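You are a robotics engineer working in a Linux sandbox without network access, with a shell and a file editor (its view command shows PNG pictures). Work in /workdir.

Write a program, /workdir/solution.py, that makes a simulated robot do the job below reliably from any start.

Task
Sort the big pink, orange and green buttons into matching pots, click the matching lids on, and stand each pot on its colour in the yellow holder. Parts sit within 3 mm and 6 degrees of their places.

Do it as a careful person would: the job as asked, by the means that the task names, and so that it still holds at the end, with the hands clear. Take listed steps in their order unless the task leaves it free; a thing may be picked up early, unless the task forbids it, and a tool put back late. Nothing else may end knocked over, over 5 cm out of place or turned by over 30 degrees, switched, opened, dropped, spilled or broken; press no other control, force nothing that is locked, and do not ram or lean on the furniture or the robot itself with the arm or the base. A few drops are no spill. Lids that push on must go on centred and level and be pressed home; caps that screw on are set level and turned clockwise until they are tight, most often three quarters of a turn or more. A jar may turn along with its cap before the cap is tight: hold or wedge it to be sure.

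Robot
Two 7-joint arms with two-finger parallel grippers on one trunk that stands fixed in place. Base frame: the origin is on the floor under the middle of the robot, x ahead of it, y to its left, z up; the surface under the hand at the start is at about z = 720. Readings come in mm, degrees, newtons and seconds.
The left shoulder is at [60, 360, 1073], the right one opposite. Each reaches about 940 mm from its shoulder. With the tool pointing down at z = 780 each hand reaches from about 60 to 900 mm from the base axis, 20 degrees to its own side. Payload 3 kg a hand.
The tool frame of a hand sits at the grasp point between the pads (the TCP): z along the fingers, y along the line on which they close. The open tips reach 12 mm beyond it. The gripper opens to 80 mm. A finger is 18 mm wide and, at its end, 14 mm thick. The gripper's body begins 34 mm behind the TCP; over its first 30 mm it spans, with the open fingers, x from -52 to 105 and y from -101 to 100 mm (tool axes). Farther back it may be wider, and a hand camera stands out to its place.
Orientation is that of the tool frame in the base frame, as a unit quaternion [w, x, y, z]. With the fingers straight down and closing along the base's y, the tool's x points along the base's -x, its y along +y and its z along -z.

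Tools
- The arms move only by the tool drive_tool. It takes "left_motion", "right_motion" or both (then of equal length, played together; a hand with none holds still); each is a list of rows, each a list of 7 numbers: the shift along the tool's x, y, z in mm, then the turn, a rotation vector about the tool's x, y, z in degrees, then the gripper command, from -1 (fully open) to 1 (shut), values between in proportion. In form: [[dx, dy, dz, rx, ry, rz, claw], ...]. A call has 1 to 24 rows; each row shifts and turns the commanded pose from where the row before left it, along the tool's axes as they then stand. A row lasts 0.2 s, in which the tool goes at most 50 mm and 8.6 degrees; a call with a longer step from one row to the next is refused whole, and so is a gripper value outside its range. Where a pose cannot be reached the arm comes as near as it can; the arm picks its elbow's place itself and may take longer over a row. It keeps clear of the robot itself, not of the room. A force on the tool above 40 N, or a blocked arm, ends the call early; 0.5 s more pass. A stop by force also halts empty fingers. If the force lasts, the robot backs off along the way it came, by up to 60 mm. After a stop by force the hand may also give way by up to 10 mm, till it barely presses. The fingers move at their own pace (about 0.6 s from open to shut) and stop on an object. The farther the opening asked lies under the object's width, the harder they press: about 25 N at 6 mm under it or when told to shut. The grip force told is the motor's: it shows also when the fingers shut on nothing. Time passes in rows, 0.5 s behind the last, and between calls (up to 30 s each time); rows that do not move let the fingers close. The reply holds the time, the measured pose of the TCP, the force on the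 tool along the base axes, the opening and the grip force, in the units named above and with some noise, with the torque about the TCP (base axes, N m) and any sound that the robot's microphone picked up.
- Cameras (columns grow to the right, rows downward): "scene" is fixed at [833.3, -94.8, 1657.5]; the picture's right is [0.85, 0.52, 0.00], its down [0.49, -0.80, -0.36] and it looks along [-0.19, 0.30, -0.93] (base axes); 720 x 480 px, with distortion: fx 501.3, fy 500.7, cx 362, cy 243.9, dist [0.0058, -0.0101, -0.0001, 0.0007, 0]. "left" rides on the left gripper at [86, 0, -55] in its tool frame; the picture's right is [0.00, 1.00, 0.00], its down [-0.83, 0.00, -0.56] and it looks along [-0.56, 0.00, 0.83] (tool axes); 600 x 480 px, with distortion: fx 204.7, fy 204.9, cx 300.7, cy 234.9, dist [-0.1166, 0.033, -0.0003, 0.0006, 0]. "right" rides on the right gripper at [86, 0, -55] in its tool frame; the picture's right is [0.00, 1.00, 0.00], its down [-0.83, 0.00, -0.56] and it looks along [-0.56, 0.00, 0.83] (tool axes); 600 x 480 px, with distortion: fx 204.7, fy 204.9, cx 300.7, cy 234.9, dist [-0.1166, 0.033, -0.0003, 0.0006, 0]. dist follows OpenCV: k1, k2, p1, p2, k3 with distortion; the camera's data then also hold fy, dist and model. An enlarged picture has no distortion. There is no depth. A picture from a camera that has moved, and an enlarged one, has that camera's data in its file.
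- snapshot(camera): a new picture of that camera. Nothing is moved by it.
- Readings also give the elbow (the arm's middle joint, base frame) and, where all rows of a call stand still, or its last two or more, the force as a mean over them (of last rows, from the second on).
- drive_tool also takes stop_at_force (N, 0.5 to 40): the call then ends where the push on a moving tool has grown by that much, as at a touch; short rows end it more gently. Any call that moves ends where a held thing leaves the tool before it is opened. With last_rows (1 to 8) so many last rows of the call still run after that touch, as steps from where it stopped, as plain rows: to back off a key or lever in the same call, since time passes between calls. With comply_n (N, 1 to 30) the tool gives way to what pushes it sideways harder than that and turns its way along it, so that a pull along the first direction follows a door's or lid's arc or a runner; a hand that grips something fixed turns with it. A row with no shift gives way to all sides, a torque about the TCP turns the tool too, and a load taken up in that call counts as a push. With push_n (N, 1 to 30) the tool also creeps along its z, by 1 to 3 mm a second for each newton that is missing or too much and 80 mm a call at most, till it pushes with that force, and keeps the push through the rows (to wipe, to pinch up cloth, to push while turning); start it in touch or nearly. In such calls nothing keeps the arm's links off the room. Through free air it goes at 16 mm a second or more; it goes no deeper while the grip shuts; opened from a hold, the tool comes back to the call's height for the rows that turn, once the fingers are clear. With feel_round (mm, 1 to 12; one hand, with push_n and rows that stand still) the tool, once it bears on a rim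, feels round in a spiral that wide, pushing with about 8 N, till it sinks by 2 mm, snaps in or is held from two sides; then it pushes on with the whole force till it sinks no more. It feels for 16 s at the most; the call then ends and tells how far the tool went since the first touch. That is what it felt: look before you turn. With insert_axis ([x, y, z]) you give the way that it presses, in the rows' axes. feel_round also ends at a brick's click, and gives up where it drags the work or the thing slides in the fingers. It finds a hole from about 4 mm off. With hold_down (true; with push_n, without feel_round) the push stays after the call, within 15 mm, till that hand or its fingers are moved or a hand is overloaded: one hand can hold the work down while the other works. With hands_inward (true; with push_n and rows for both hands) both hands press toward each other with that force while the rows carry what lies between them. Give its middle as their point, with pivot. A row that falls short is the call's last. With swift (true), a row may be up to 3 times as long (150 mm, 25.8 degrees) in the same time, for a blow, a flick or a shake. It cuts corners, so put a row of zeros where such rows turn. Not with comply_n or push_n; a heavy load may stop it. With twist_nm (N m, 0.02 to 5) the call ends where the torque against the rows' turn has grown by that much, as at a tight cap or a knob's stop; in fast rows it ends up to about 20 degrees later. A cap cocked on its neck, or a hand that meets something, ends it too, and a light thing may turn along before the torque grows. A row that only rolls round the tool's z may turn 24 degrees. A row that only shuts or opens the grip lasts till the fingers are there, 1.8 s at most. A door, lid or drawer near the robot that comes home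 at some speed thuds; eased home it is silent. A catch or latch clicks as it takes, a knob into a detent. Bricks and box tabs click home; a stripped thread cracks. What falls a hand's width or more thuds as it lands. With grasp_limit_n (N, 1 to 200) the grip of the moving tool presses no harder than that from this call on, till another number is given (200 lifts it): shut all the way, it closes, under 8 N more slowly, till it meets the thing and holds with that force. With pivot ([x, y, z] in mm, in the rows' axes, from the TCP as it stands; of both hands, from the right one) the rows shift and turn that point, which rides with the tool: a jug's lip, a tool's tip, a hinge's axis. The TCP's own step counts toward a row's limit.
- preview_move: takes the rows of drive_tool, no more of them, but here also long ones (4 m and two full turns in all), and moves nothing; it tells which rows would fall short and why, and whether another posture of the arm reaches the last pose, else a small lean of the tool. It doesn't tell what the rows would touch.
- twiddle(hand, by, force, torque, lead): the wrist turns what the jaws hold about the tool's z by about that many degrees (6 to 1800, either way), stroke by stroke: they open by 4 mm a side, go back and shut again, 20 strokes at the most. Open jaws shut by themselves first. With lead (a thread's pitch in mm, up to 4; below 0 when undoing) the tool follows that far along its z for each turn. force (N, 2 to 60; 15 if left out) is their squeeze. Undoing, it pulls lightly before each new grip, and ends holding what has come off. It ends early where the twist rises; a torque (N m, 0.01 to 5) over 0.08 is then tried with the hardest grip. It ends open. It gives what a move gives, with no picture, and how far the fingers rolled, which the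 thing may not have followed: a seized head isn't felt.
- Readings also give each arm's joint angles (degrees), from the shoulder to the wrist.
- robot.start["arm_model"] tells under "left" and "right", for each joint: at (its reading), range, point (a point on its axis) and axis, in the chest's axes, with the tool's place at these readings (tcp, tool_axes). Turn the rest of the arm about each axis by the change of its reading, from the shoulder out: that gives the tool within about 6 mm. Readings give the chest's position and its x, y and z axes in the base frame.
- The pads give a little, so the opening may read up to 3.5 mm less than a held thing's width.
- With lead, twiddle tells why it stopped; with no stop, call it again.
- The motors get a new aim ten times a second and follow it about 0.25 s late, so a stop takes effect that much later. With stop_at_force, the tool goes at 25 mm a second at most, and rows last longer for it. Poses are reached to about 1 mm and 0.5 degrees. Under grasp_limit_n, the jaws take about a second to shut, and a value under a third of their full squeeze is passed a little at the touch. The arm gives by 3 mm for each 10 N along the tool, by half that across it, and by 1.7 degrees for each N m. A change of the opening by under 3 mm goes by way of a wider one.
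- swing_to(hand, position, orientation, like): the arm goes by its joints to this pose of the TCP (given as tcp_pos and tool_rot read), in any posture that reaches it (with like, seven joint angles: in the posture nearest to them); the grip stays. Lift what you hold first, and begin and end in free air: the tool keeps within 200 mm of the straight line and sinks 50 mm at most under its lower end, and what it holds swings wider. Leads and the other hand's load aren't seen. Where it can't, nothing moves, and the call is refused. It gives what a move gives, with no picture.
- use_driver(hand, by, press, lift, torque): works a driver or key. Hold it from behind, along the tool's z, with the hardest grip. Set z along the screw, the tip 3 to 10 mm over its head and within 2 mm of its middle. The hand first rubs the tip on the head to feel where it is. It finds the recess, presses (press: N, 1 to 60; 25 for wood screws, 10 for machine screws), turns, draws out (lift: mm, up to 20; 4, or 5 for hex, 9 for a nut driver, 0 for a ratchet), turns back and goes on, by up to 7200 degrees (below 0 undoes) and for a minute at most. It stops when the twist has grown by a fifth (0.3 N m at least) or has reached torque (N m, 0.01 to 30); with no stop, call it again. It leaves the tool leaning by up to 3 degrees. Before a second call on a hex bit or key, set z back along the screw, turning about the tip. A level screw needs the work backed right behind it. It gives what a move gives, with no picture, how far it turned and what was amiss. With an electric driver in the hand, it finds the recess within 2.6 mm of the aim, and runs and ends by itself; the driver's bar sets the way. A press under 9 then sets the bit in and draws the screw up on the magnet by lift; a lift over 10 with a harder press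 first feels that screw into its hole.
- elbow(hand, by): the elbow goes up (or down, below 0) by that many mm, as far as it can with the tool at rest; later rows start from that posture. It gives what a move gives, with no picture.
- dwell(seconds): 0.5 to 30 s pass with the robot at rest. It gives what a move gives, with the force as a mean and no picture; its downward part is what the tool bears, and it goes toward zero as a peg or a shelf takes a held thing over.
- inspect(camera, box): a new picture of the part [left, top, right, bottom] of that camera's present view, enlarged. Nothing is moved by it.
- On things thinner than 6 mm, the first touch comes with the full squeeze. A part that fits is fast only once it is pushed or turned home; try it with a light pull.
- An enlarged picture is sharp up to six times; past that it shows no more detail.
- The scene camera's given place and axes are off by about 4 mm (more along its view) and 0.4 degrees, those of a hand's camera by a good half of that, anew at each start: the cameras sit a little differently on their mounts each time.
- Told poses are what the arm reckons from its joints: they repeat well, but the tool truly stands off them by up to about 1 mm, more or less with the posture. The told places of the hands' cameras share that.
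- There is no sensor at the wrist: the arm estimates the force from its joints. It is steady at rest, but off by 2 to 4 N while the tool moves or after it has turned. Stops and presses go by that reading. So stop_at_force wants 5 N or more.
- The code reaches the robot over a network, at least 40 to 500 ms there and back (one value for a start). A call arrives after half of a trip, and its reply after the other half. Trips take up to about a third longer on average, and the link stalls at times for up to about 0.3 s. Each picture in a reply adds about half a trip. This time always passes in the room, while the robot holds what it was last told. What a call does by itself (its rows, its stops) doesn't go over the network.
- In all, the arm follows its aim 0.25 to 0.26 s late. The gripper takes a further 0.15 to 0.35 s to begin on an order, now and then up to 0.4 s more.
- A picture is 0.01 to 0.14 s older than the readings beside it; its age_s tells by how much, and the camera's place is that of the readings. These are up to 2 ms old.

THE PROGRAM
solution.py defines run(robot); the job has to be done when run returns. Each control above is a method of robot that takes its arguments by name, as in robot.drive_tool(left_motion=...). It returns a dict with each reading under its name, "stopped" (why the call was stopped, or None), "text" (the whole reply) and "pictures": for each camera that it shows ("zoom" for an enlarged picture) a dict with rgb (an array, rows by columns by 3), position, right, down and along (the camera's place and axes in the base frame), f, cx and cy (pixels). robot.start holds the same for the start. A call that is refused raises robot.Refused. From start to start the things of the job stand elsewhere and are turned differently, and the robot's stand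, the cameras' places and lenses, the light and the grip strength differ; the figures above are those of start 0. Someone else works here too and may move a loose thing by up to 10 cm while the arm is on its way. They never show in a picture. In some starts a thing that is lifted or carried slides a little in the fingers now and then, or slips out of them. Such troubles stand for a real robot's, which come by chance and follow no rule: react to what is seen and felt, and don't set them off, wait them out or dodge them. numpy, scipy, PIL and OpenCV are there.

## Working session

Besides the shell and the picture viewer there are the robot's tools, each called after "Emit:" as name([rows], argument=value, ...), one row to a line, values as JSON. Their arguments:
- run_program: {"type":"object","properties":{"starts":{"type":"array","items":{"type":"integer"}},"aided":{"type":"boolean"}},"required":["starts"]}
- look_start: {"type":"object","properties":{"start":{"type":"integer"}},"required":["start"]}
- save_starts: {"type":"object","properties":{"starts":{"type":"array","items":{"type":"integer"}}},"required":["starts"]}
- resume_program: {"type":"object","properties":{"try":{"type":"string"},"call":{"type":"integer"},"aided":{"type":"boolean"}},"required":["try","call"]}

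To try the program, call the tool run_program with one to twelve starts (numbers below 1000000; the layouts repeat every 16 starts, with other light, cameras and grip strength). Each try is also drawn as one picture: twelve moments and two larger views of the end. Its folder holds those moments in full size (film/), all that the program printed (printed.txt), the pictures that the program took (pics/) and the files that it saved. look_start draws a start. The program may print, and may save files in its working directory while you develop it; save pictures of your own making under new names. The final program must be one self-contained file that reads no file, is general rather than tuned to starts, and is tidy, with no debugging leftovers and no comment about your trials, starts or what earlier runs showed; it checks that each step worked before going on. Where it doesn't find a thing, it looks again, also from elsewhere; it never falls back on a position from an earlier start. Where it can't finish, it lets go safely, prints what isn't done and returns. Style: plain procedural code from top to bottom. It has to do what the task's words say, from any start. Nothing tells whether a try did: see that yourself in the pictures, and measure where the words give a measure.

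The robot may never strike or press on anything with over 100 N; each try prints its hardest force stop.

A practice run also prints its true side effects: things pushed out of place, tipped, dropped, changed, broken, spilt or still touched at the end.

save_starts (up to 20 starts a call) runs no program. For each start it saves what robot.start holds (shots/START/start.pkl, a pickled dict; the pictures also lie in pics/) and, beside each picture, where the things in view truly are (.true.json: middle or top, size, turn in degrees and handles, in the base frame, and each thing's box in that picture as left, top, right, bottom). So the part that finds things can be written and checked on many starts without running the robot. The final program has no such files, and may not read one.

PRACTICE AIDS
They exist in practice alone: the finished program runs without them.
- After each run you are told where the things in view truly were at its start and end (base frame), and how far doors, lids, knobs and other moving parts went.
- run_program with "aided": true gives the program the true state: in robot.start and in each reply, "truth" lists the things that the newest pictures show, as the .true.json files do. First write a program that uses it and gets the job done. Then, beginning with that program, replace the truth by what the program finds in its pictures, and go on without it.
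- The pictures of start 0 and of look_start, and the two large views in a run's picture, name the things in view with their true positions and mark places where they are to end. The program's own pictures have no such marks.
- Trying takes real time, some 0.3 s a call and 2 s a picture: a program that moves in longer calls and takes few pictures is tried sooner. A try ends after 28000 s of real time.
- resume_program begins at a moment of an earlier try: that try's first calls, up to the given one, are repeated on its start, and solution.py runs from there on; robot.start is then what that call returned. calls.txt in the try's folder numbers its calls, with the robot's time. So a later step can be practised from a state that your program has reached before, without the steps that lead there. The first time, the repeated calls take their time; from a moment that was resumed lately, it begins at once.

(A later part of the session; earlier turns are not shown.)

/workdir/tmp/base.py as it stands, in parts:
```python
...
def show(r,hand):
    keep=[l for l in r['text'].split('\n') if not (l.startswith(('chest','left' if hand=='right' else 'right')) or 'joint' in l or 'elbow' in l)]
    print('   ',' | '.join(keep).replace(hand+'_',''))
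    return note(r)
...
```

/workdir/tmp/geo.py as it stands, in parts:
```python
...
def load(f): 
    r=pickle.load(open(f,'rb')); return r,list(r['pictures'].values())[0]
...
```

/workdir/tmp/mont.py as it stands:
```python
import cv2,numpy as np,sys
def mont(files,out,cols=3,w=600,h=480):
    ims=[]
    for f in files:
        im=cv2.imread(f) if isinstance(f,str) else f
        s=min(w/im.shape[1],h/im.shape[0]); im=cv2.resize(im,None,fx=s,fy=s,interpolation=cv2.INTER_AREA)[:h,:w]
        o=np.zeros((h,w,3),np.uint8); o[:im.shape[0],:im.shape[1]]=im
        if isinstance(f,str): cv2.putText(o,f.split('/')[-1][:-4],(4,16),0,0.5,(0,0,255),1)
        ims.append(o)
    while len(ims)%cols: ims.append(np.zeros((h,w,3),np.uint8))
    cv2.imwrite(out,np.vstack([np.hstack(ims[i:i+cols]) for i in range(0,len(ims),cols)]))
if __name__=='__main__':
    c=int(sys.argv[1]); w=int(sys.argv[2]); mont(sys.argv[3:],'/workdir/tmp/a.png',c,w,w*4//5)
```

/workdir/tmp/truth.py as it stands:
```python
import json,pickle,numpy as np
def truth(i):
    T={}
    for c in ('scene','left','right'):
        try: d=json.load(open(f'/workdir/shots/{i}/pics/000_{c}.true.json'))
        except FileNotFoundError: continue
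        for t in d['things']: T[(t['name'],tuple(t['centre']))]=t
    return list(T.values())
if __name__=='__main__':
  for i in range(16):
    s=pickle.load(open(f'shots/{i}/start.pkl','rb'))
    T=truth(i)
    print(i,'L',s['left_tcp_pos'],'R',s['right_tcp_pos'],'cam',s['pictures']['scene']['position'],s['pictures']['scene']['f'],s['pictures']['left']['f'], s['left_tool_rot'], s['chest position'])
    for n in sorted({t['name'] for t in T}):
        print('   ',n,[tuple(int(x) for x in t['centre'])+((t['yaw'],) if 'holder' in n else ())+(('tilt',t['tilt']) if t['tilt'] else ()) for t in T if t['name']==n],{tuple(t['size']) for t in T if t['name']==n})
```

View /workdir/tmp/a.png

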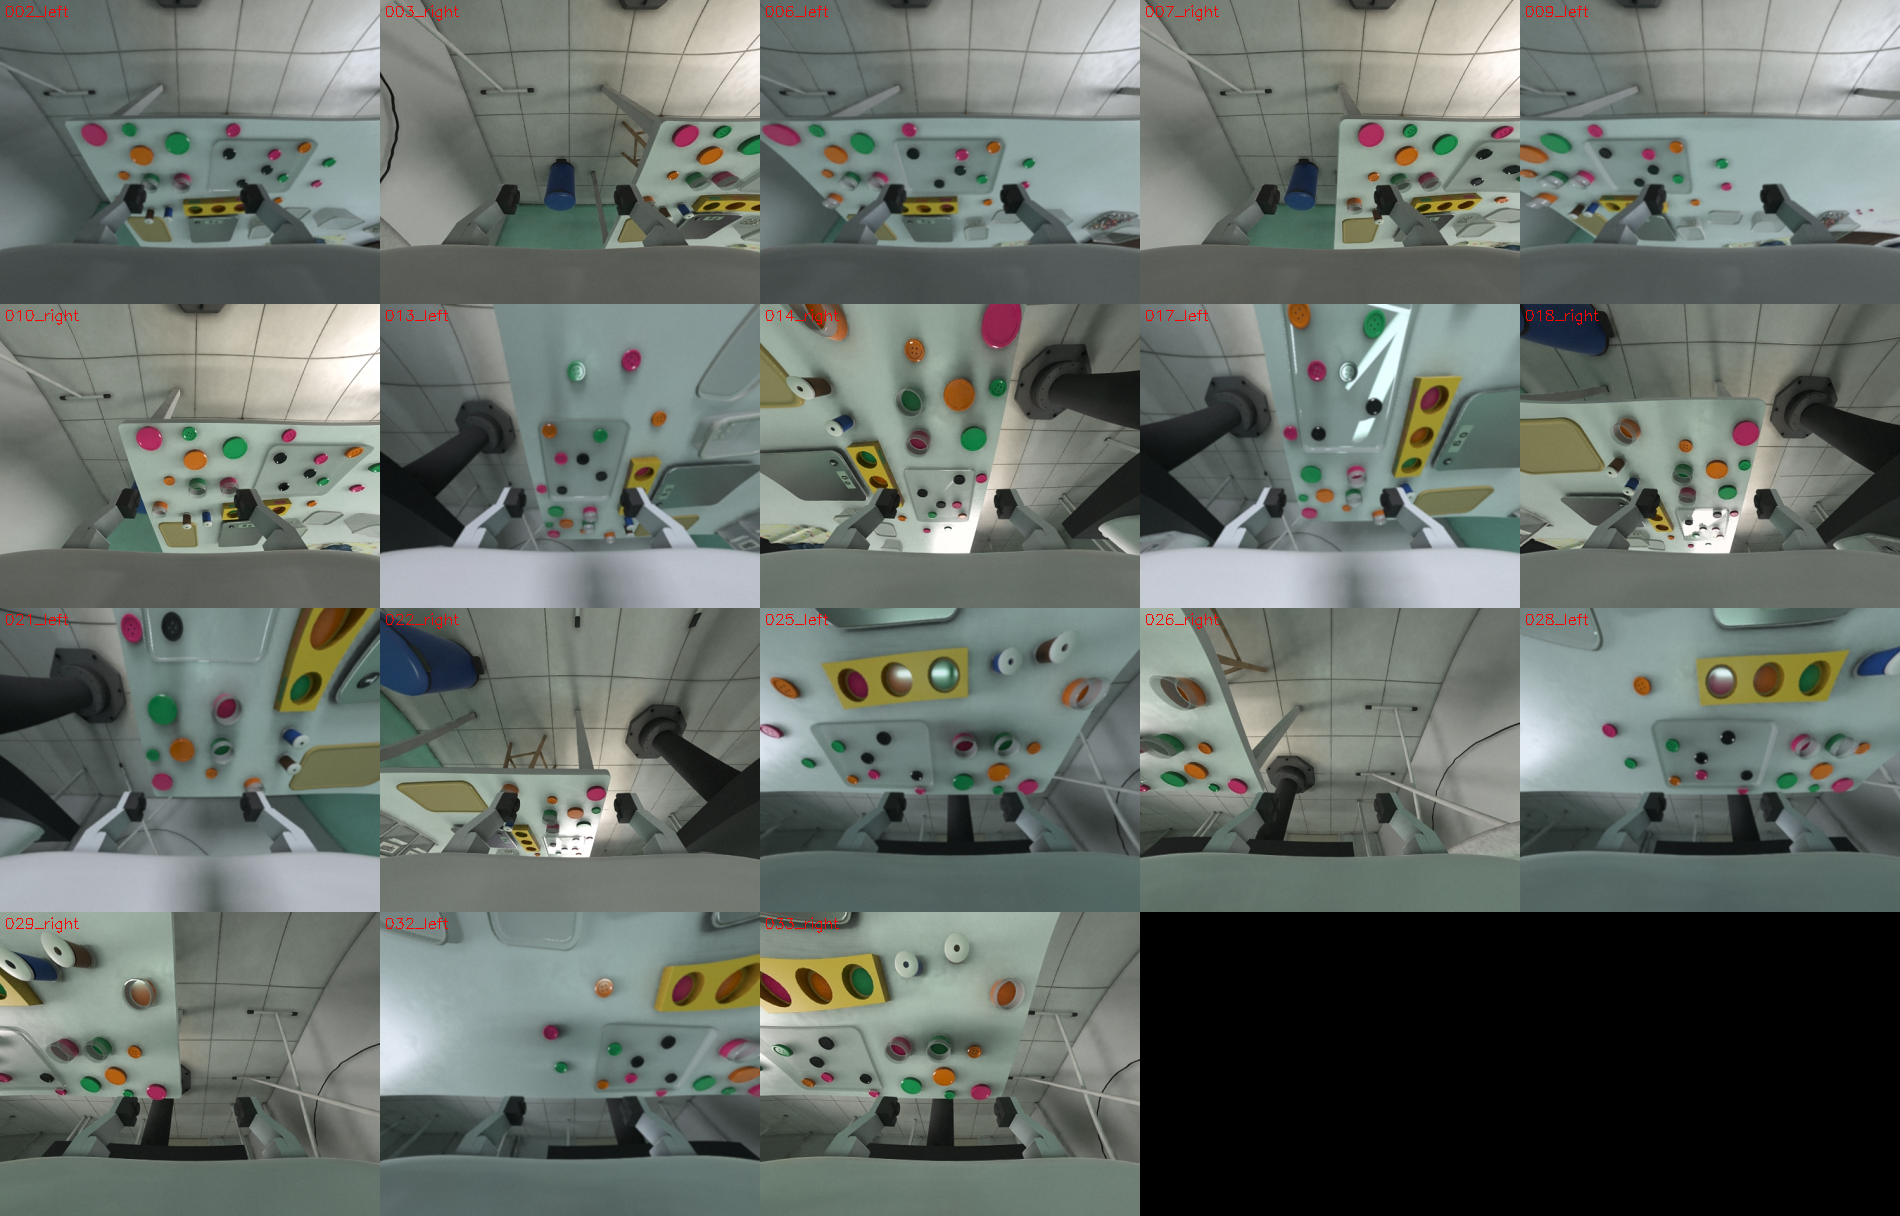

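```bash
cd /workdir; mkdir -p src; cat > src/a_vision.py <<'E'
"""Sort the coloured buttons into their pots, click the lids on and stand the pots in the holder."""
import itertools

import cv2
import numpy as np
from scipy import ndimage
from scipy.optimize import least_squares
from scipy.spatial.transform import Rotation

TABLE = 720.0
HANDS = ("left", "right")
SIDE = {"left": 1, "right": -1}
COLOURS = ("pink", "orange", "green")
HUES = {"pink": (333, 22), "orange": (24, 12), "green": (145, 35), "yellow": (48, 10)}

# A "pot" is open and a "closed" one has its lid on; a "hole" is a place in the holder.
RADIUS = {"button": 14.0, "lid": 25.2, "pot": 22.0, "closed": 25.2, "hole": 23.0}
HEIGHT = {"button": 7.5, "lid": 10.0, "pot": 31.0, "closed": 34.0, "hole": 21.0}
HOLDER_SIZE = (202.0, 62.0)
HOLE_PITCH = 68.0

# The circles that bound a thing's colour: radius, height, the part that does so (1 facing the
# camera, -1 facing away, 0 all round) and the side that the colour is on (1 inside, -1 outside).
RINGS = {
    "button": [(14.0, 0.6, 1, 1), (14.0, 6.6, -1, 1)],
    "lid": [(25.2, 0.0, 1, 1), (25.2, 9.0, -1, 1)],
    "pot": [(22.0, 1.5, 1, 1), (22.0, 19.0, 1, -1)],
    "closed": [(22.0, 1.5, 1, 1), (25.2, 33.0, -1, 1)],
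    "hole": [(23.0, 21.0, 0, -1)],
}

# The part of the table's plane that is mapped, in square cells.
CELL = 2.0
CORNER = np.array([400.0, -460.0])
GRID = np.stack(np.meshgrid(np.arange(400, 1000, CELL), np.arange(-460, 560, CELL), indexing="ij"), -1)


def unit(v):
    return v / (np.linalg.norm(v, axis=-1, keepdims=True) + 1e-9)


def gap(a, b):
    """Distance seen from above."""
    return np.linalg.norm(np.asarray(a)[..., :2] - np.asarray(b)[..., :2], axis=-1)


# ---------------------------------------------------------------- pictures

def prepare(raw, hand):
    """A picture with its camera's data and, for each colour, how strongly each pixel shows it."""
    rgb = cv2.GaussianBlur(raw["rgb"].astype(np.float32), (0, 0), 0.7)
    some = rgb[::4, ::4].reshape(-1, 3) + 1
    pale = some[some.min(1) > 0.65 * some.max(1)]
    white = np.median(pale[pale.sum(1) >= np.median(pale.sum(1))], axis=0) if len(pale) else np.full(3, 170.0)
    rgb = (rgb / white).astype(np.float32)
    hue, saturation, value = cv2.split(cv2.cvtColor(rgb, cv2.COLOR_RGB2HSV))
    chroma = saturation * value
    vivid = np.clip((chroma / (value + 0.08) - 0.15) / 0.4, 0, 1)
    pic = {"hand": hand, "rgb": rgb, "eye": np.array(raw["position"], float),
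           "axes": np.array([raw["right"], raw["down"], raw["along"]], float),
           "focal": np.array([raw["f"], raw.get("fy", raw["f"])]), "centre": np.array([raw["cx"], raw["cy"]]),
           "dist": np.array(raw.get("dist", np.zeros(5)), float), "usable": np.ones_like(hue)}
    for colour, (middle, width) in HUES.items():
        off = np.abs((hue - middle + 180) % 360 - 180)
        pic[colour] = vivid * np.clip((width - off) / 6 + 0.5, 0, 1)
    pic["holder"] = chroma * np.clip((hue - 30) / 14, 0, 1) * np.clip((75 - hue) / 15, 0, 1) * 2
    return pic


def remount(pic, mount):
    """The picture with its camera shifted and turned, in its own axes, by mount."""
    turn = Rotation.from_rotvec(mount[3:], degrees=True).as_matrix()
    return {**pic, "eye": pic["eye"] + mount[:3] @ pic["axes"], "axes": turn.T @ pic["axes"]}


def project(pic, points):
    local = (points - pic["eye"]) @ pic["axes"].T
    x, y = np.moveaxis(np.clip(local[..., :2] / np.maximum(local[..., 2:], 1), -9, 9), -1, 0)
    k1, k2, p1, p2, k3 = pic["dist"]
    r = x * x + y * y
    k = 1 + r * (k1 + r * (k2 + r * k3))
    bent = [x * k + 2 * p1 * x * y + p2 * (r + 2 * x * x), y * k + p1 * (r + 2 * y * y) + 2 * p2 * x * y]
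    return np.stack(bent, -1) * pic["focal"] + pic["centre"]


def back_project(pic, pixels, z):
    """The points at height z that these pixels show."""
    flat = (np.asarray(pixels, float).reshape(-1, 1, 2) - pic["centre"]) / pic["focal"]
    flat = cv2.undistortPointsIter(flat, np.eye(3), pic["dist"], None, None, (cv2.TERM_CRITERIA_COUNT, 20, 0))
    rays = flat[:, 0] @ pic["axes"][:2] + pic["axes"][2]
    return pic["eye"] + rays * ((z - pic["eye"][2]) / np.minimum(rays[:, 2], -1e-3))[:, None]


def sample(image, pixels):
    where = np.clip(pixels, -9, 9999).astype(np.float32).reshape(-1, pixels.shape[-2], 2)
    return cv2.remap(image, where, None, cv2.INTER_LINEAR).reshape(pixels.shape[:-1])


def slant(pic, points):
    """How far from straight down the camera sees these points, in degrees."""
    return np.degrees(np.arctan2(gap(points, pic["eye"]), pic["eye"][2] - points[..., 2]))


# ---------------------------------------------------------------- round things

def placed(local, pose):
    """A pose is the middle of a thing's foot and its tilt about x and y."""
    return local @ Rotation.from_rotvec([pose[3], pose[4], 0], degrees=True).as_matrix().T + pose[:3]


def outline(pic, kind, pose):
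    """The points of a thing that bound its colour in a picture, their pixels and the way out of the colour."""
    angles = np.linspace(0, 2 * np.pi, 60, endpoint=False)
    out = np.stack([np.cos(angles), np.sin(angles), 0 * angles], 1)
    points, tangents = [], []
    for radius, height, part, inside in RINGS[kind]:
        ring = out * radius + [0, 0, height]
        facing = ((placed(out, pose) - pose[:3]) * unit(pic["eye"] - placed(ring, pose))).sum(1)
        keep = part * facing >= (0.18 if part == 1 and kind in ("pot", "closed") else 0)
        points.append(ring[keep])
        tangents.append(np.cross([0, 0, inside], out[keep]))
    points, tangents = np.vstack(points), np.vstack(tangents)
    pixels = project(pic, placed(points, pose))
    along = unit(project(pic, placed(points + 0.1 * tangents, pose)) - pixels)
    return points, pixels, np.stack([-along[:, 1], along[:, 0]], 1)


def trace(pic, kind, colour, pose, reach):
    """Where the colour ends within reach (mm) of each point of the outline; None if it is out of view."""
    points, pixels, normals = outline(pic, kind, pose)
    if len(points) < 30:
        return None
    shown = sample(pic["usable"], pixels) > 0.99
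    if shown.mean() < 0.8:
        return None
    points, pixels, normals = points[shown], pixels[shown], normals[shown]
    scale = pic["focal"][0] / max((pose[:3] - pic["eye"]) @ pic["axes"][2], 20)
    steps = np.arange(-np.ceil(reach * scale) - 2, np.ceil(reach * scale) + 2.1, 0.25)
    profile = sample(pic["holder" if kind == "hole" else colour], pixels[:, None] + steps[:, None] * normals[:, None])
    fall = -ndimage.gaussian_filter1d(profile, 4, order=1, mode="nearest") * 16
    offset = steps[fall.argmax(1)]
    return {"points": points, "normals": normals / scale, "found": pixels + offset[:, None] * normals,
            "clear": (fall.max(1) > 0.12) & (np.abs(offset) < steps[-1])}


def misfit(pic, edge, pose):
    return ((project(pic, placed(edge["points"], pose)) - edge["found"]) * edge["normals"]).sum(1)


def match(pic, kind, colour, pose, within=1.2):
    """The share of the outline that the picture bears out; NaN if it is out of view."""
    edge = trace(pic, kind, colour, pose, 2 * within)
    return np.nan if edge is None else np.mean(edge["clear"] & (np.abs(misfit(pic, edge, pose)) < within))


def fit(pics, kind, colour, pose, free=(0, 1), reaches=(6, 4, 2, 1.5)):
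    """Move the free parts of a pose till the outline lies on the edge of the colour."""
    pose, free = np.array(pose, float), list(free)
    for reach in reaches:
        slopes, errors = [np.eye(len(free)) * 0.1], [np.zeros(len(free))]
        for pic in pics:
            edge = trace(pic, kind, colour, pose, reach)
            if edge is not None:
                error = misfit(pic, edge, pose)
                slope = [(misfit(pic, edge, pose + 0.1 * np.eye(5)[i]) - error) / 0.1 for i in free]
                slopes.append(np.transpose(slope)[edge["clear"]])
                errors.append(error[edge["clear"]])
        slopes, errors, step = np.vstack(slopes), np.concatenate(errors), np.zeros(len(free))
        for spread in reach * np.array([2, 0.5, 0.3, 0.3]):
            weight = 1 / np.hypot(1, (errors + slopes @ step) / spread)
            step = np.linalg.lstsq(slopes * weight[:, None], -errors * weight, rcond=None)[0]
        pose[free] += step
    return pose


def candidates(pics, kind, colour):
    """Places for which the edges of the colour vote as the middle of such a thing."""
    votes = np.zeros(GRID.shape[:2], np.float32)
    for pic in pics:
        mask = (pic[colour] * pic["usable"] > 0.4).astype(np.uint8)
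        loops = [c[:, 0].astype(float) for c in cv2.findContours(mask, cv2.RETR_EXTERNAL, cv2.CHAIN_APPROX_NONE)[0]]
        loops = [ndimage.gaussian_filter1d(c, 2, axis=0, mode="wrap") for c in loops if len(c) > 30]
        if not loops:
            continue
        for radius, height, part, inside in RINGS[kind]:
            here = back_project(pic, np.vstack(loops), TABLE + 1 + height)
            ahead = back_project(pic, np.vstack([np.roll(c, -1, 0) for c in loops]), TABLE + 1 + height) - here
            out = unit(np.cross(ahead, [0, 0, inside]))
            cells = np.rint(((here - radius * out)[:, :2] - CORNER) / CELL).astype(int)
            keep = (part * ((pic["eye"] - here) * out).sum(1) >= 0) & (slant(pic, here) < 55)
            keep &= ((cells >= 0) & (cells < votes.shape)).all(1)
            np.add.at(votes, tuple(cells[keep].T), np.linalg.norm(ahead[keep], axis=1) / (2 * np.pi * radius))
    votes = ndimage.gaussian_filter(votes, 1.5) * 14
    peaks = (votes == ndimage.maximum_filter(votes, 11)) & (votes > 0.15 * np.sqrt(len(pics)))
    return [np.array([x, y, TABLE, 0, 0]) for x, y in GRID[peaks]]


def views_of(pics, pose):
    return [pic for pic in pics if slant(pic, pose[:3]) < 55]


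def find_things(pics, within=1.2):
    """The buttons, lids and pots in these pictures."""
    found = []
    for kind, colour in itertools.product(("button", "lid", "pot", "closed"), COLOURS):
        for pose in candidates(pics, kind, colour):
            views = views_of(pics, pose)
            pose = fit(views, kind, colour, pose, free=(0, 1, 2))
            shares = np.array([match(pic, kind, colour, pose, within) for pic in views])
            shares = np.sort(shares[~np.isnan(shares)])
            if len(shares) >= 2:
                found.append({"kind": kind, "colour": colour, "pose": pose, "score": shares[len(shares) // 3:].mean(), "n": shares})
    return found
E
cat > tmp/t1.py <<'E'
import sys,pickle,time; sys.path[:0]=['/workdir/src','/workdir/tmp']
from a_vision import *
from truth import truth
np.set_printoptions(precision=2,suppress=True,linewidth=200)
D=pickle.load(open('/workdir/runs/005_start1/survey.pkl','rb'))
t=time.time()
pics=[prepare(o[1],o[0]) for o in D]
for p in pics: p['usable'][285:]=0
print(time.time()-t)
F=find_things(pics,2.5); print(time.time()-t)
T=truth(1)
for f in sorted(F,key=lambda f:-f['score'])[:26]:
    n=min(T,key=lambda t:gap(t['centre'],f['pose']))
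    print(f['kind'],f['colour'],f['pose'][:3],round(f['score'],2),n['name'],f['pose'][:2]-n['centre'][:2],f['n'])
print(len(F))
E
python3 tmp/t1.py
```

```text
0.8883805274963379
2.9509201049804688
button pink [767.12 416.99 719.5 ] 1.0 coat button [ 0.12 -1.01] [0.8 1.  1. ]
button green [602.55 -59.34 716.83] 1.0 coat button [1.55 1.66] [0.48 0.62 1.   1.   1.   1.   1.  ]
button pink [603.16 140.33 717.06] 0.99 coat button [1.16 1.33] [0.67 0.9  0.97 1.   1.   1.   1.  ]
button orange [ 728.13 -108.4   721.73] 0.96 coat button [1.13 2.6 ] [0.63 0.83 0.88 0.97 0.97 0.98 1.  ]
button orange [639.42 307.48 722.37] 0.95 coat button [0.42 1.48] [0.68 0.7  0.88 0.9  1.   1.  ]
lid pink [ 612.63 -137.82  716.72] 0.93 pot lid [1.63 1.18] [0.48 0.72 1.   1.   1.  ]
button orange [840.37 329.27 718.3 ] 0.92 coat button [-0.63 -0.73] [0.6  0.77 1.   1.  ]
pot orange [ 834.36 -145.97  722.07] 0.92 button pot [0.36 2.03] [0.61 0.85 0.93 0.95 0.96]
button pink [659.13 242.59 721.81] 0.92 coat button [1.13 0.59] [0.67 0.7  0.72 0.78 1.   1.   1.   1.  ]
lid green [633.71  32.45 717.47] 0.9 pot lid [1.71 0.45] [0.19 0.46 0.72 0.75 0.8  0.92 0.93 1.   1.  ]
button green [735.32 295.96 722.83] 0.88 coat button [ 1.32 -0.04] [0.68 0.7  0.85 0.95 1.  ]
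pot pink [737.43  38.11 722.73] 0.87 button pot [0.43 2.11] [0.71 0.76 0.83 0.84 0.9  0.91]
lid orange [663.95 -46.86 719.34] 0.83 pot lid [1.95 2.14] [0.33 0.37 0.5  0.6  0.7  0.72 0.9  0.92 1.   1.  ]
pot green [739.64 -40.55 723.56] 0.71 button pot [0.64 1.45] [0.48 0.57 0.6  0.6  0.76 0.87]
button orange [847.35 204.16 723.43] 0.6 pot holder [-0.65 65.16] [0.   0.13 0.4  0.63 0.65 0.72]
button pink [843.82 207.08 723.19] 0.59 pot holder [-4.18 68.08] [0.13 0.3  0.43 0.53 0.57 0.82]
button green [688.06 402.56 717.38] 0.58 coat button [1.06 0.56] [0.5  0.57 0.58 0.58 0.6 ]
button green [851.79  71.09 729.27] 0.58 pot holder [  3.79 -67.91] [0.12 0.23 0.35 0.48 0.63 0.85]
button orange [848.33 140.9  726.17] 0.55 pot holder [0.33 1.9 ] [0.23 0.25 0.5  0.7  0.77]
button orange [ 829.05 -145.82  721.29] 0.52 button pot [-4.95  2.18] [0.35 0.38 0.4  0.52 0.78]
button pink [741.8   36.27 720.04] 0.51 button pot [4.8  0.27] [0.17 0.35 0.38 0.4  0.45 0.47 0.83]
button green [743.87 -38.74 719.54] 0.5 button pot [4.87 3.26] [0.35 0.37 0.37 0.42 0.42 0.48 0.83]
pot orange [661.77 -44.61 715.22] 0.47 pot lid [-0.23  4.39] [0.24 0.29 0.3  0.39 0.47 0.49 0.49 0.5  0.5 ]
pot green [631.99  32.24 715.3 ] 0.46 pot lid [-0.01  0.24] [0.15 0.35 0.41 0.43 0.44 0.44 0.46 0.5  0.5 ]
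pot pink [ 610.51 -137.86  714.88] 0.44 pot lid [-0.49  1.14] [0.14 0.23 0.28 0.34 0.35 0.41 0.44 0.5  0.6 ]
closed green [633.65  33.53 712.43] 0.4 pot lid [1.65 1.53] [0.28 0.29 0.37 0.38 0.42 0.43]
40
```

```bash
cd /workdir; cat > tmp/t2.py <<'E'
import sys,pickle,time; sys.path[:0]=['/workdir/src','/workdir/tmp']
from a_vision import *
from mont import mont
D=pickle.load(open('/workdir/runs/005_start1/survey.pkl','rb'))
ims=[]
for i,box in [(4,(130,170,400,300)),(14,(130,60,600,290)),(17,(0,20,470,290))]:
    p=prepare(D[i][1],D[i][0]); l,t,r,b=box
    a=np.clip(p['rgb']*170,0,255).astype(np.uint8)[...,::-1]
    f=(np.dstack([p['pink'],p['green'],p['orange']])*255).astype(np.uint8)
    h=np.repeat(np.clip(p['holder']*128,0,255).astype(np.uint8)[...,None],3,2)
    ims+=[cv2.resize(x[t:b,l:r],None,fx=3,fy=3) for x in (a,f,h)]
mont(ims,'/workdir/tmp/a.png',3,620,330)
E
python3 tmp/t2.py
```

```text
(no output)
```

View /workdir/tmp/a.png

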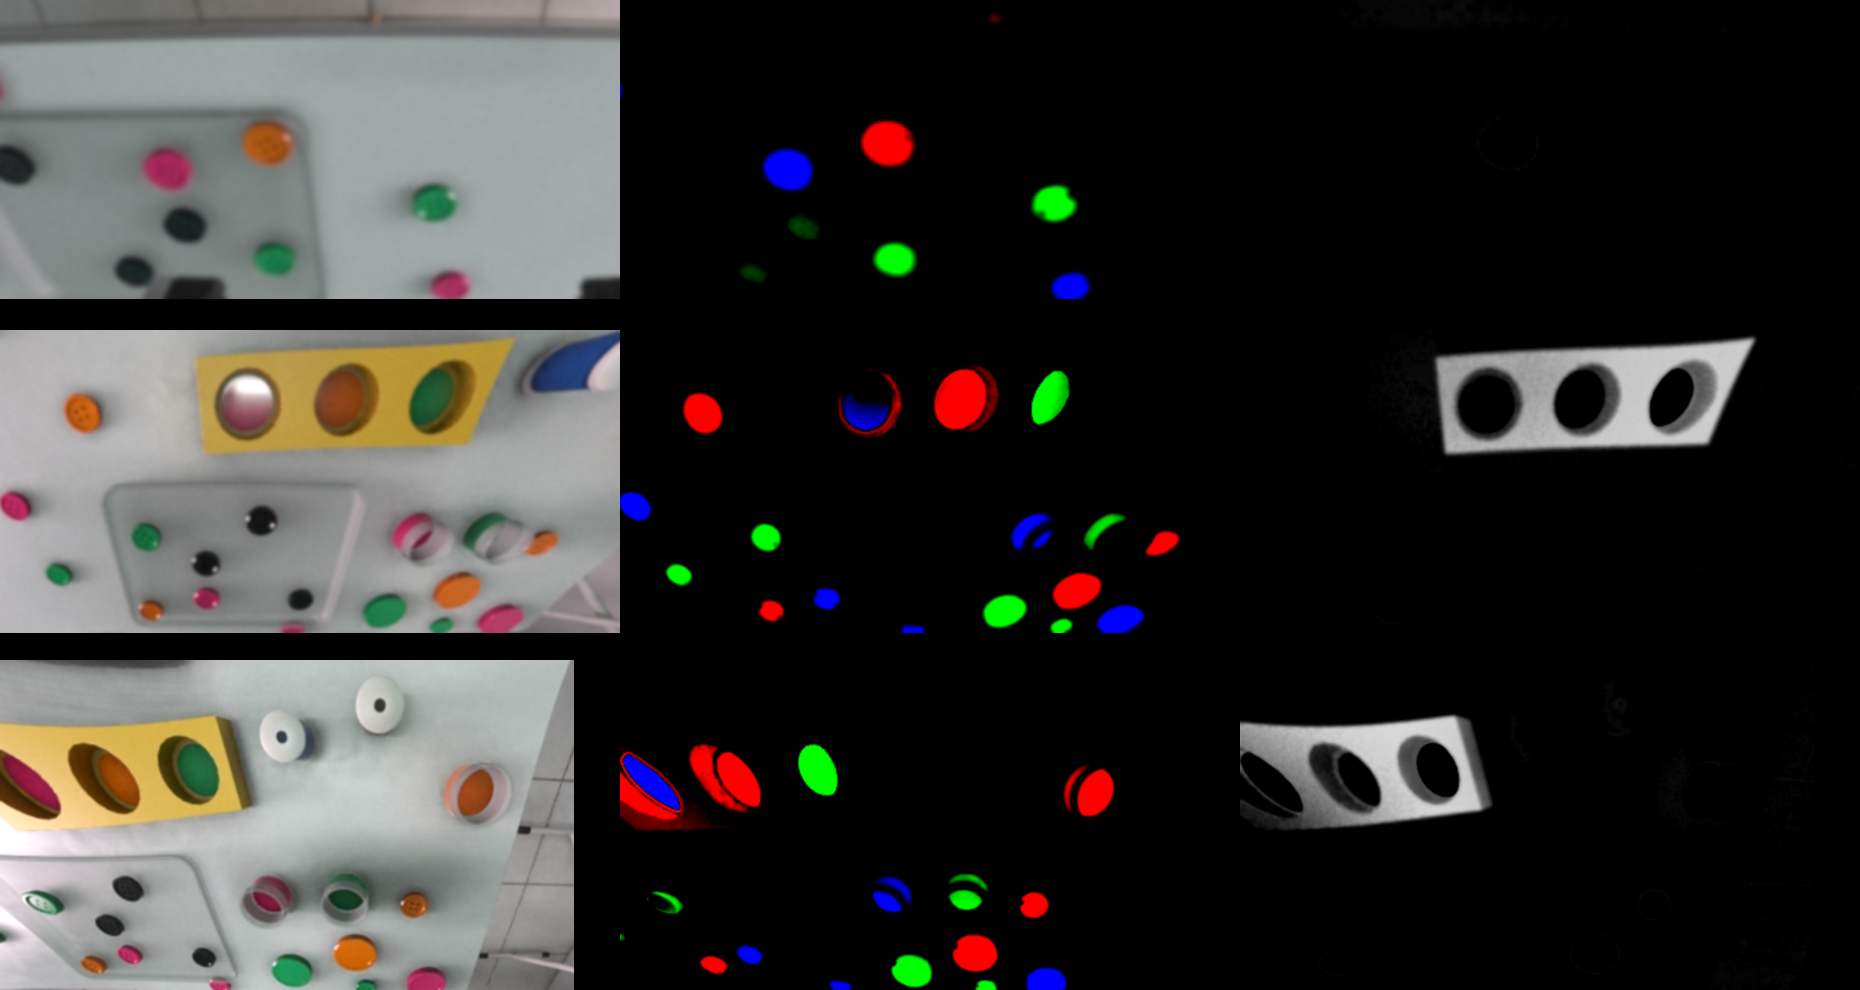

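Emit:
run_program(starts=[18,19,23,24,26,29], aided=true)

```text
start 18: the program ran to its end; ended at 18 s after 27 calls; force stops 0; side effects: none; picture: runs/006_start18/film.png
truly, at the start (base frame, mm): pot holder middle [843.0, 41.0, 730.0], turned -88.0 degrees; coat button middle [598.0, 128.0, 724.0], turned -36.0 degrees; coat button middle [880.0, 196.0, 724.0], turned 78.0 degrees; coat button middle [687.0, 202.0, 728.0], turned -113.0 degrees; coat button middle [618.0, 279.0, 724.0], turned -82.0 degrees; coat button middle [708.0, -30.0, 724.0], turned -92.0 degrees; coat button middle [659.0, -40.0, 724.0], turned -171.0 degrees; coat button middle [786.0, 287.0, 724.0], turned 14.0 degrees; coat button middle [822.0, 228.0, 724.0], turned 70.0 degrees; coat button middle [707.0, 325.0, 724.0], turned -130.0 degrees; button pot middle [735.0, -100.0, 735.0], turned -92.0 degrees; button pot middle [843.0, -235.0, 735.0], turned -97.0 degrees; button pot middle [814.0, -152.0, 735.0], turned 11.0 degrees; pot lid middle [644.0, -251.0, 725.0], turned -4.0 degrees; pot lid middle [736.0, -202.0, 725.0], turned -60.0 degrees; pot lid middle [639.0, -127.0, 725.0], turned -93.0 degrees
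truly, at the end (base frame, mm): pot holder middle [843.0, 41.0, 730.0], turned -88.0 degrees; coat button middle [598.0, 128.0, 724.0], turned -36.0 degrees; coat button middle [880.0, 196.0, 724.0], turned 78.0 degrees; coat button middle [687.0, 202.0, 728.0], turned -113.0 degrees; coat button middle [618.0, 279.0, 724.0], turned -82.0 degrees; coat button middle [708.0, -30.0, 724.0], turned -92.0 degrees; coat button middle [659.0, -40.0, 724.0], turned -171.0 degrees; coat button middle [786.0, 287.0, 724.0], turned 14.0 degrees; coat button middle [822.0, 228.0, 724.0], turned 70.0 degrees; coat button middle [707.0, 325.0, 724.0], turned -130.0 degrees; button pot middle [735.0, -100.0, 735.0], turned -92.0 degrees; button pot middle [843.0, -235.0, 735.0], turned -97.0 degrees; button pot middle [814.0, -152.0, 735.0], turned 11.0 degrees; pot lid middle [644.0, -251.0, 725.0], turned -4.0 degrees; pot lid middle [736.0, -202.0, 725.0], turned -60.0 degrees; pot lid middle [639.0, -127.0, 725.0], turned -93.0 degrees
17.8

start 19: the program ran to its end; ended at 34 s after 27 calls; force stops 0; side effects: none; picture: runs/006_start19/film.png
truly, at the start (base frame, mm): pot holder middle [742.0, 75.0, 730.0], turned -90.0 degrees; coat button middle [732.0, 267.0, 724.0], turned 40.0 degrees; coat button middle [498.0, 83.0, 724.0], turned -159.0 degrees; coat button middle [603.0, 294.0, 724.0], turned -174.0 degrees; coat button middle [636.0, -49.0, 724.0], turned -34.0 degrees; coat button middle [602.0, 141.0, 728.0], turned -27.0 degrees; coat button middle [559.0, -92.0, 724.0], turned -95.0 degrees; coat button middle [542.0, 323.0, 724.0], turned -175.0 degrees; coat button middle [495.0, 184.0, 724.0], turned -163.0 degrees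; coat button middle [664.0, 11.0, 724.0], turned -71.0 degrees; button pot middle [698.0, -99.0, 735.0], turned 16.0 degrees; button pot middle [639.0, -202.0, 735.0], turned -114.0 degrees; button pot middle [541.0, -170.0, 735.0], turned -78.0 degrees; pot lid middle [728.0, -185.0, 725.0], turned -89.0 degrees; pot lid middle [623.0, -126.0, 725.0], turned 177.0 degrees; pot lid middle [538.0, -18.0, 725.0], turned -138.0 degrees
truly, at the end (base frame, mm): pot holder middle [742.0, 75.0, 730.0], turned -90.0 degrees; coat button middle [732.0, 267.0, 724.0], turned 40.0 degrees; coat button middle [498.0, 83.0, 724.0], turned -159.0 degrees; coat button middle [603.0, 294.0, 724.0], turned -174.0 degrees; coat button middle [636.0, -49.0, 724.0], turned -34.0 degrees; coat button middle [602.0, 141.0, 728.0], turned -27.0 degrees; coat button middle [559.0, -92.0, 724.0], turned -95.0 degrees; coat button middle [542.0, 323.0, 724.0], turned -175.0 degrees; coat button middle [495.0, 184.0, 724.0], turned -163.0 degrees; coat button middle [664.0, 11.0, 724.0], turned -71.0 degrees; button pot middle [698.0, -99.0, 735.0], turned 16.0 degrees; button pot middle [639.0, -202.0, 735.0], turned -114.0 degrees; button pot middle [541.0, -170.0, 735.0], turned -78.0 degrees; pot lid middle [728.0, -185.0, 725.0], turned -89.0 degrees; pot lid middle [623.0, -126.0, 725.0], turned 177.0 degrees; pot lid middle [538.0, -18.0, 725.0], turned -138.0 degrees
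left [580 220 890   0   0] 2.2 0.1 [5.2, 14.6, 10.0, 129.5, -4.2, 36.2, 18.2] None
right [ 680 -160  890   90    0] 2.4 0.2 [-1.5, 32.3, 21.7, 103.4, -15.7, 47.3, -62.0] None
right [ 680 -320  890   90    0] 2.9 0.2 [-14.7, 27.3, 19.8, 111.0, -13.1, 43.9, -77.4] None
32.6

start 23: the program ran to its end; ended at 28 s after 27 calls; force stops 0; side effects: none; picture: runs/006_start23/film.png
truly, at the start (base frame, mm): pot holder middle [849.0, 74.0, 730.0], turned -84.0 degrees; coat button middle [738.0, 383.0, 724.0], turned 166.0 degrees; coat button middle [803.0, 337.0, 724.0], turned -93.0 degrees; coat button middle [597.0, -103.0, 724.0], turned -73.0 degrees; coat button middle [600.0, 152.0, 724.0], turned -111.0 degrees; coat button middle [598.0, 78.0, 724.0], turned -17.0 degrees; coat button middle [649.0, -78.0, 724.0], turned -133.0 degrees; coat button middle [677.0, 335.0, 724.0], turned 35.0 degrees; coat button middle [865.0, 215.0, 724.0], turned -5.0 degrees; coat button middle [753.0, -210.0, 724.0], turned 93.0 degrees; button pot middle [750.0, -12.0, 735.0], turned 32.0 degrees; button pot middle [827.0, -205.0, 735.0], turned 20.0 degrees; button pot middle [797.0, -95.0, 735.0], turned -64.0 degrees; pot lid middle [626.0, -197.0, 725.0], turned 39.0 degrees; pot lid middle [715.0, -111.0, 725.0], turned -5.0 degrees; pot lid middle [637.0, -6.0, 725.0], turned -81.0 degrees
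truly, at the end (base frame, mm): pot holder middle [849.0, 74.0, 730.0], turned -84.0 degrees; coat button middle [738.0, 383.0, 724.0], turned 166.0 degrees; coat button middle [803.0, 337.0, 724.0], turned -93.0 degrees; coat button middle [597.0, -103.0, 724.0], turned -73.0 degrees; coat button middle [600.0, 152.0, 724.0], turned -111.0 degrees; coat button middle [598.0, 78.0, 724.0], turned -17.0 degrees; coat button middle [649.0, -78.0, 724.0], turned -133.0 degrees; coat button middle [677.0, 335.0, 724.0], turned 35.0 degrees; coat button middle [865.0, 215.0, 724.0], turned -5.0 degrees; coat button middle [753.0, -210.0, 724.0], turned 93.0 degrees; button pot middle [750.0, -12.0, 735.0], turned 32.0 degrees; button pot middle [827.0, -205.0, 735.0], turned 20.0 degrees; button pot middle [797.0, -95.0, 735.0], turned -64.0 degrees; pot lid middle [626.0, -197.0, 725.0], turned 39.0 degrees; pot lid middle [715.0, -111.0, 725.0], turned -5.0 degrees; pot lid middle [637.0, -6.0, 725.0], turned -81.0 degrees
left [ 770  220  890 -180    0] 2.4 0.3 [-10.7, 47.0, 29.5, 81.4, -25.4, 58.1, -155.8] None
27.3

start 24: the program ran to its end; ended at 29 s after 27 calls; force stops 0; side effects: none; picture: runs/006_start24/film.png
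truly, at the start (base frame, mm): pot holder middle [798.0, 150.0, 730.0], turned -91.0 degrees; coat button middle [778.0, 412.0, 724.0], turned -140.0 degrees; coat button middle [604.0, 242.0, 728.0], turned -56.0 degrees; coat button middle [556.0, 46.0, 724.0], turned 103.0 degrees; coat button middle [608.0, 404.0, 724.0], turned -73.0 degrees; coat button middle [706.0, 129.0, 728.0], turned -138.0 degrees; coat button middle [700.0, 377.0, 724.0], turned -179.0 degrees; coat button middle [819.0, 323.0, 724.0], turned -60.0 degrees; coat button middle [548.0, 165.0, 724.0], turned 15.0 degrees; coat button middle [620.0, 307.0, 728.0], turned 15.0 degrees; button pot middle [712.0, 13.0, 735.0], turned -167.0 degrees; button pot middle [827.0, -126.0, 735.0], turned 172.0 degrees; button pot middle [751.0, -127.0, 735.0], turned -132.0 degrees; pot lid middle [628.0, -144.0, 725.0], turned -97.0 degrees; pot lid middle [599.0, -44.0, 725.0], turned -70.0 degrees; pot lid middle [634.0, 40.0, 725.0], turned -85.0 degrees
truly, at the end (base frame, mm): pot holder middle [798.0, 150.0, 730.0], turned -91.0 degrees; coat button middle [778.0, 412.0, 724.0], turned -140.0 degrees; coat button middle [604.0, 242.0, 728.0], turned -56.0 degrees; coat button middle [556.0, 46.0, 724.0], turned 103.0 degrees; coat button middle [608.0, 404.0, 724.0], turned -73.0 degrees; coat button middle [706.0, 129.0, 728.0], turned -138.0 degrees; coat button middle [700.0, 377.0, 724.0], turned -179.0 degrees; coat button middle [819.0, 323.0, 724.0], turned -60.0 degrees; coat button middle [548.0, 165.0, 724.0], turned 15.0 degrees; coat button middle [620.0, 307.0, 728.0], turned 15.0 degrees; button pot middle [712.0, 13.0, 735.0], turned -167.0 degrees; button pot middle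 [827.0, -126.0, 735.0], turned 172.0 degrees; button pot middle [751.0, -127.0, 735.0], turned -132.0 degrees; pot lid middle [628.0, -144.0, 725.0], turned -97.0 degrees; pot lid middle [599.0, -44.0, 725.0], turned -70.0 degrees; pot lid middle [634.0, 40.0, 725.0], turned -85.0 degrees
left [580 220 890   0   0] 2.0 0.0 [4.8, 14.6, 10.4, 129.6, -4.4, 36.2, 18.4] None
right [ 580 -220  890    0    0] 2.8 0.2 [15.9, 14.1, -1.1, 129.8, 0.3, 36.0, 14.6] None
right [580 -60 890   0   0] 2.0 0.2 [26.6, 22.6, 3.3, 116.5, -2.1, 40.9, 31.3] None
right [ 680 -160  890   90    0] 2.1 0.2 [2.0, 31.4, 17.4, 103.7, -12.4, 46.9, -64.4] None
27.5

start 26: the program ran to its end; ended at 26 s after 27 calls; force stops 0; side effects: none; picture: runs/006_start26/film.png
truly, at the start (base frame, mm): pot holder middle [740.0, 78.0, 730.0], turned -95.0 degrees; coat button middle [721.0, 238.0, 724.0], turned 144.0 degrees; coat button middle [541.0, 180.0, 728.0], turned -4.0 degrees; coat button middle [495.0, 174.0, 724.0], turned -143.0 degrees; coat button middle [733.0, 301.0, 724.0], turned 16.0 degrees; coat button middle [559.0, 375.0, 724.0], turned 122.0 degrees; coat button middle [496.0, -200.0, 724.0], turned 69.0 degrees; coat button middle [686.0, 381.0, 724.0], turned -23.0 degrees; coat button middle [671.0, 328.0, 724.0], turned 70.0 degrees; coat button middle [726.0, -127.0, 724.0], turned 163.0 degrees; button pot middle [644.0, 3.0, 735.0], turned -98.0 degrees; button pot middle [696.0, -211.0, 735.0], turned 137.0 degrees; button pot middle [658.0, -75.0, 735.0], turned -137.0 degrees; pot lid middle [559.0, -210.0, 725.0], turned 88.0 degrees; pot lid middle [553.0, -127.0, 725.0], turned -85.0 degrees; pot lid middle [515.0, -41.0, 725.0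], turned -27.0 degrees
truly, at the end (base frame, mm): pot holder middle [740.0, 78.0, 730.0], turned -95.0 degrees; coat button middle [721.0, 238.0, 724.0], turned 144.0 degrees; coat button middle [541.0, 180.0, 728.0], turned -4.0 degrees; coat button middle [495.0, 174.0, 724.0], turned -143.0 degrees; coat button middle [733.0, 301.0, 724.0], turned 16.0 degrees; coat button middle [559.0, 375.0, 724.0], turned 122.0 degrees; coat button middle [496.0, -200.0, 724.0], turned 69.0 degrees; coat button middle [686.0, 381.0, 724.0], turned -23.0 degrees; coat button middle [671.0, 328.0, 724.0], turned 70.0 degrees; coat button middle [726.0, -127.0, 724.0], turned 163.0 degrees; button pot middle [644.0, 3.0, 735.0], turned -98.0 degrees; button pot middle [696.0, -211.0, 735.0], turned 137.0 degrees; button pot middle [658.0, -75.0, 735.0], turned -137.0 degrees; pot lid middle [559.0, -210.0, 725.0], turned 88.0 degrees; pot lid middle [553.0, -127.0, 725.0], turned -85.0 degrees; pot lid middle [515.0, -41.0, 725.0], turned -27.0 degrees
truly, parts that move: scale tare button slides from 0 (shut) to 2 (open) mm: -0 at the start, -0 to -0 on the way, -0 at the end
left [680 160 890 -90   0] 2.2 0.2 [3.1, 31.2, 16.0, 103.8, -11.3, 46.5, -65.1] None
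25.2

start 29: the program ran to its end; ended at 24 s after 27 calls; force stops 0; side effects: none; picture: runs/006_start29/film.png
truly, at the start (base frame, mm): pot holder middle [786.0, -17.0, 730.0], turned -91.0 degrees; coat button middle [656.0, 148.0, 728.0], turned -37.0 degrees; coat button middle [548.0, 77.0, 724.0], turned 39.0 degrees; coat button middle [616.0, 258.0, 724.0], turned -131.0 degrees; coat button middle [578.0, -185.0, 724.0], turned 32.0 degrees; coat button middle [753.0, -203.0, 724.0], turned 40.0 degrees; coat button middle [550.0, 7.0, 724.0], turned -144.0 degrees; coat button middle [768.0, 259.0, 724.0], turned 163.0 degrees; coat button middle [807.0, 142.0, 724.0], turned 92.0 degrees; coat button middle [754.0, 174.0, 724.0], turned 122.0 degrees; button pot middle [683.0, -112.0, 735.0], turned 81.0 degrees; button pot middle [714.0, -299.0, 735.0], turned -167.0 degrees; button pot middle [653.0, -226.0, 735.0], turned 91.0 degrees; pot lid middle [566.0, -257.0, 725.0], turned -115.0 degrees; pot lid middle [786.0, -305.0, 725.0], turned 176.0 degrees; pot lid middle [614.0, -121.0, 725.0], turned -88.0 degrees
truly, at the end (base frame, mm): pot holder middle [786.0, -17.0, 730.0], turned -91.0 degrees; coat button middle [656.0, 148.0, 728.0], turned -37.0 degrees; coat button middle [548.0, 77.0, 724.0], turned 39.0 degrees; coat button middle [616.0, 258.0, 724.0], turned -131.0 degrees; coat button middle [578.0, -185.0, 724.0], turned 32.0 degrees; coat button middle [753.0, -203.0, 724.0], turned 40.0 degrees; coat button middle [550.0, 7.0, 724.0], turned -144.0 degrees; coat button middle [768.0, 259.0, 724.0], turned 163.0 degrees; coat button middle [807.0, 142.0, 724.0], turned 92.0 degrees; coat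 button middle [754.0, 174.0, 724.0], turned 122.0 degrees; button pot middle [683.0, -112.0, 735.0], turned 81.0 degrees; button pot middle [714.0, -299.0, 735.0], turned -167.0 degrees; button pot middle [653.0, -226.0, 735.0], turned 91.0 degrees; pot lid middle [566.0, -257.0, 725.0], turned -115.0 degrees; pot lid middle [786.0, -305.0, 725.0], turned 176.0 degrees; pot lid middle [614.0, -121.0, 725.0], turned -88.0 degrees
right [ 680 -160  890   90    0] 2.5 0.2 [-1.4, 32.2, 21.5, 103.4, -15.4, 47.2, -62.4] None
left [680   0 890 -90   0] 2.2 0.2 [17.0, 42.4, 16.5, 84.8, -13.4, 54.7, -52.7] None
24.2
```

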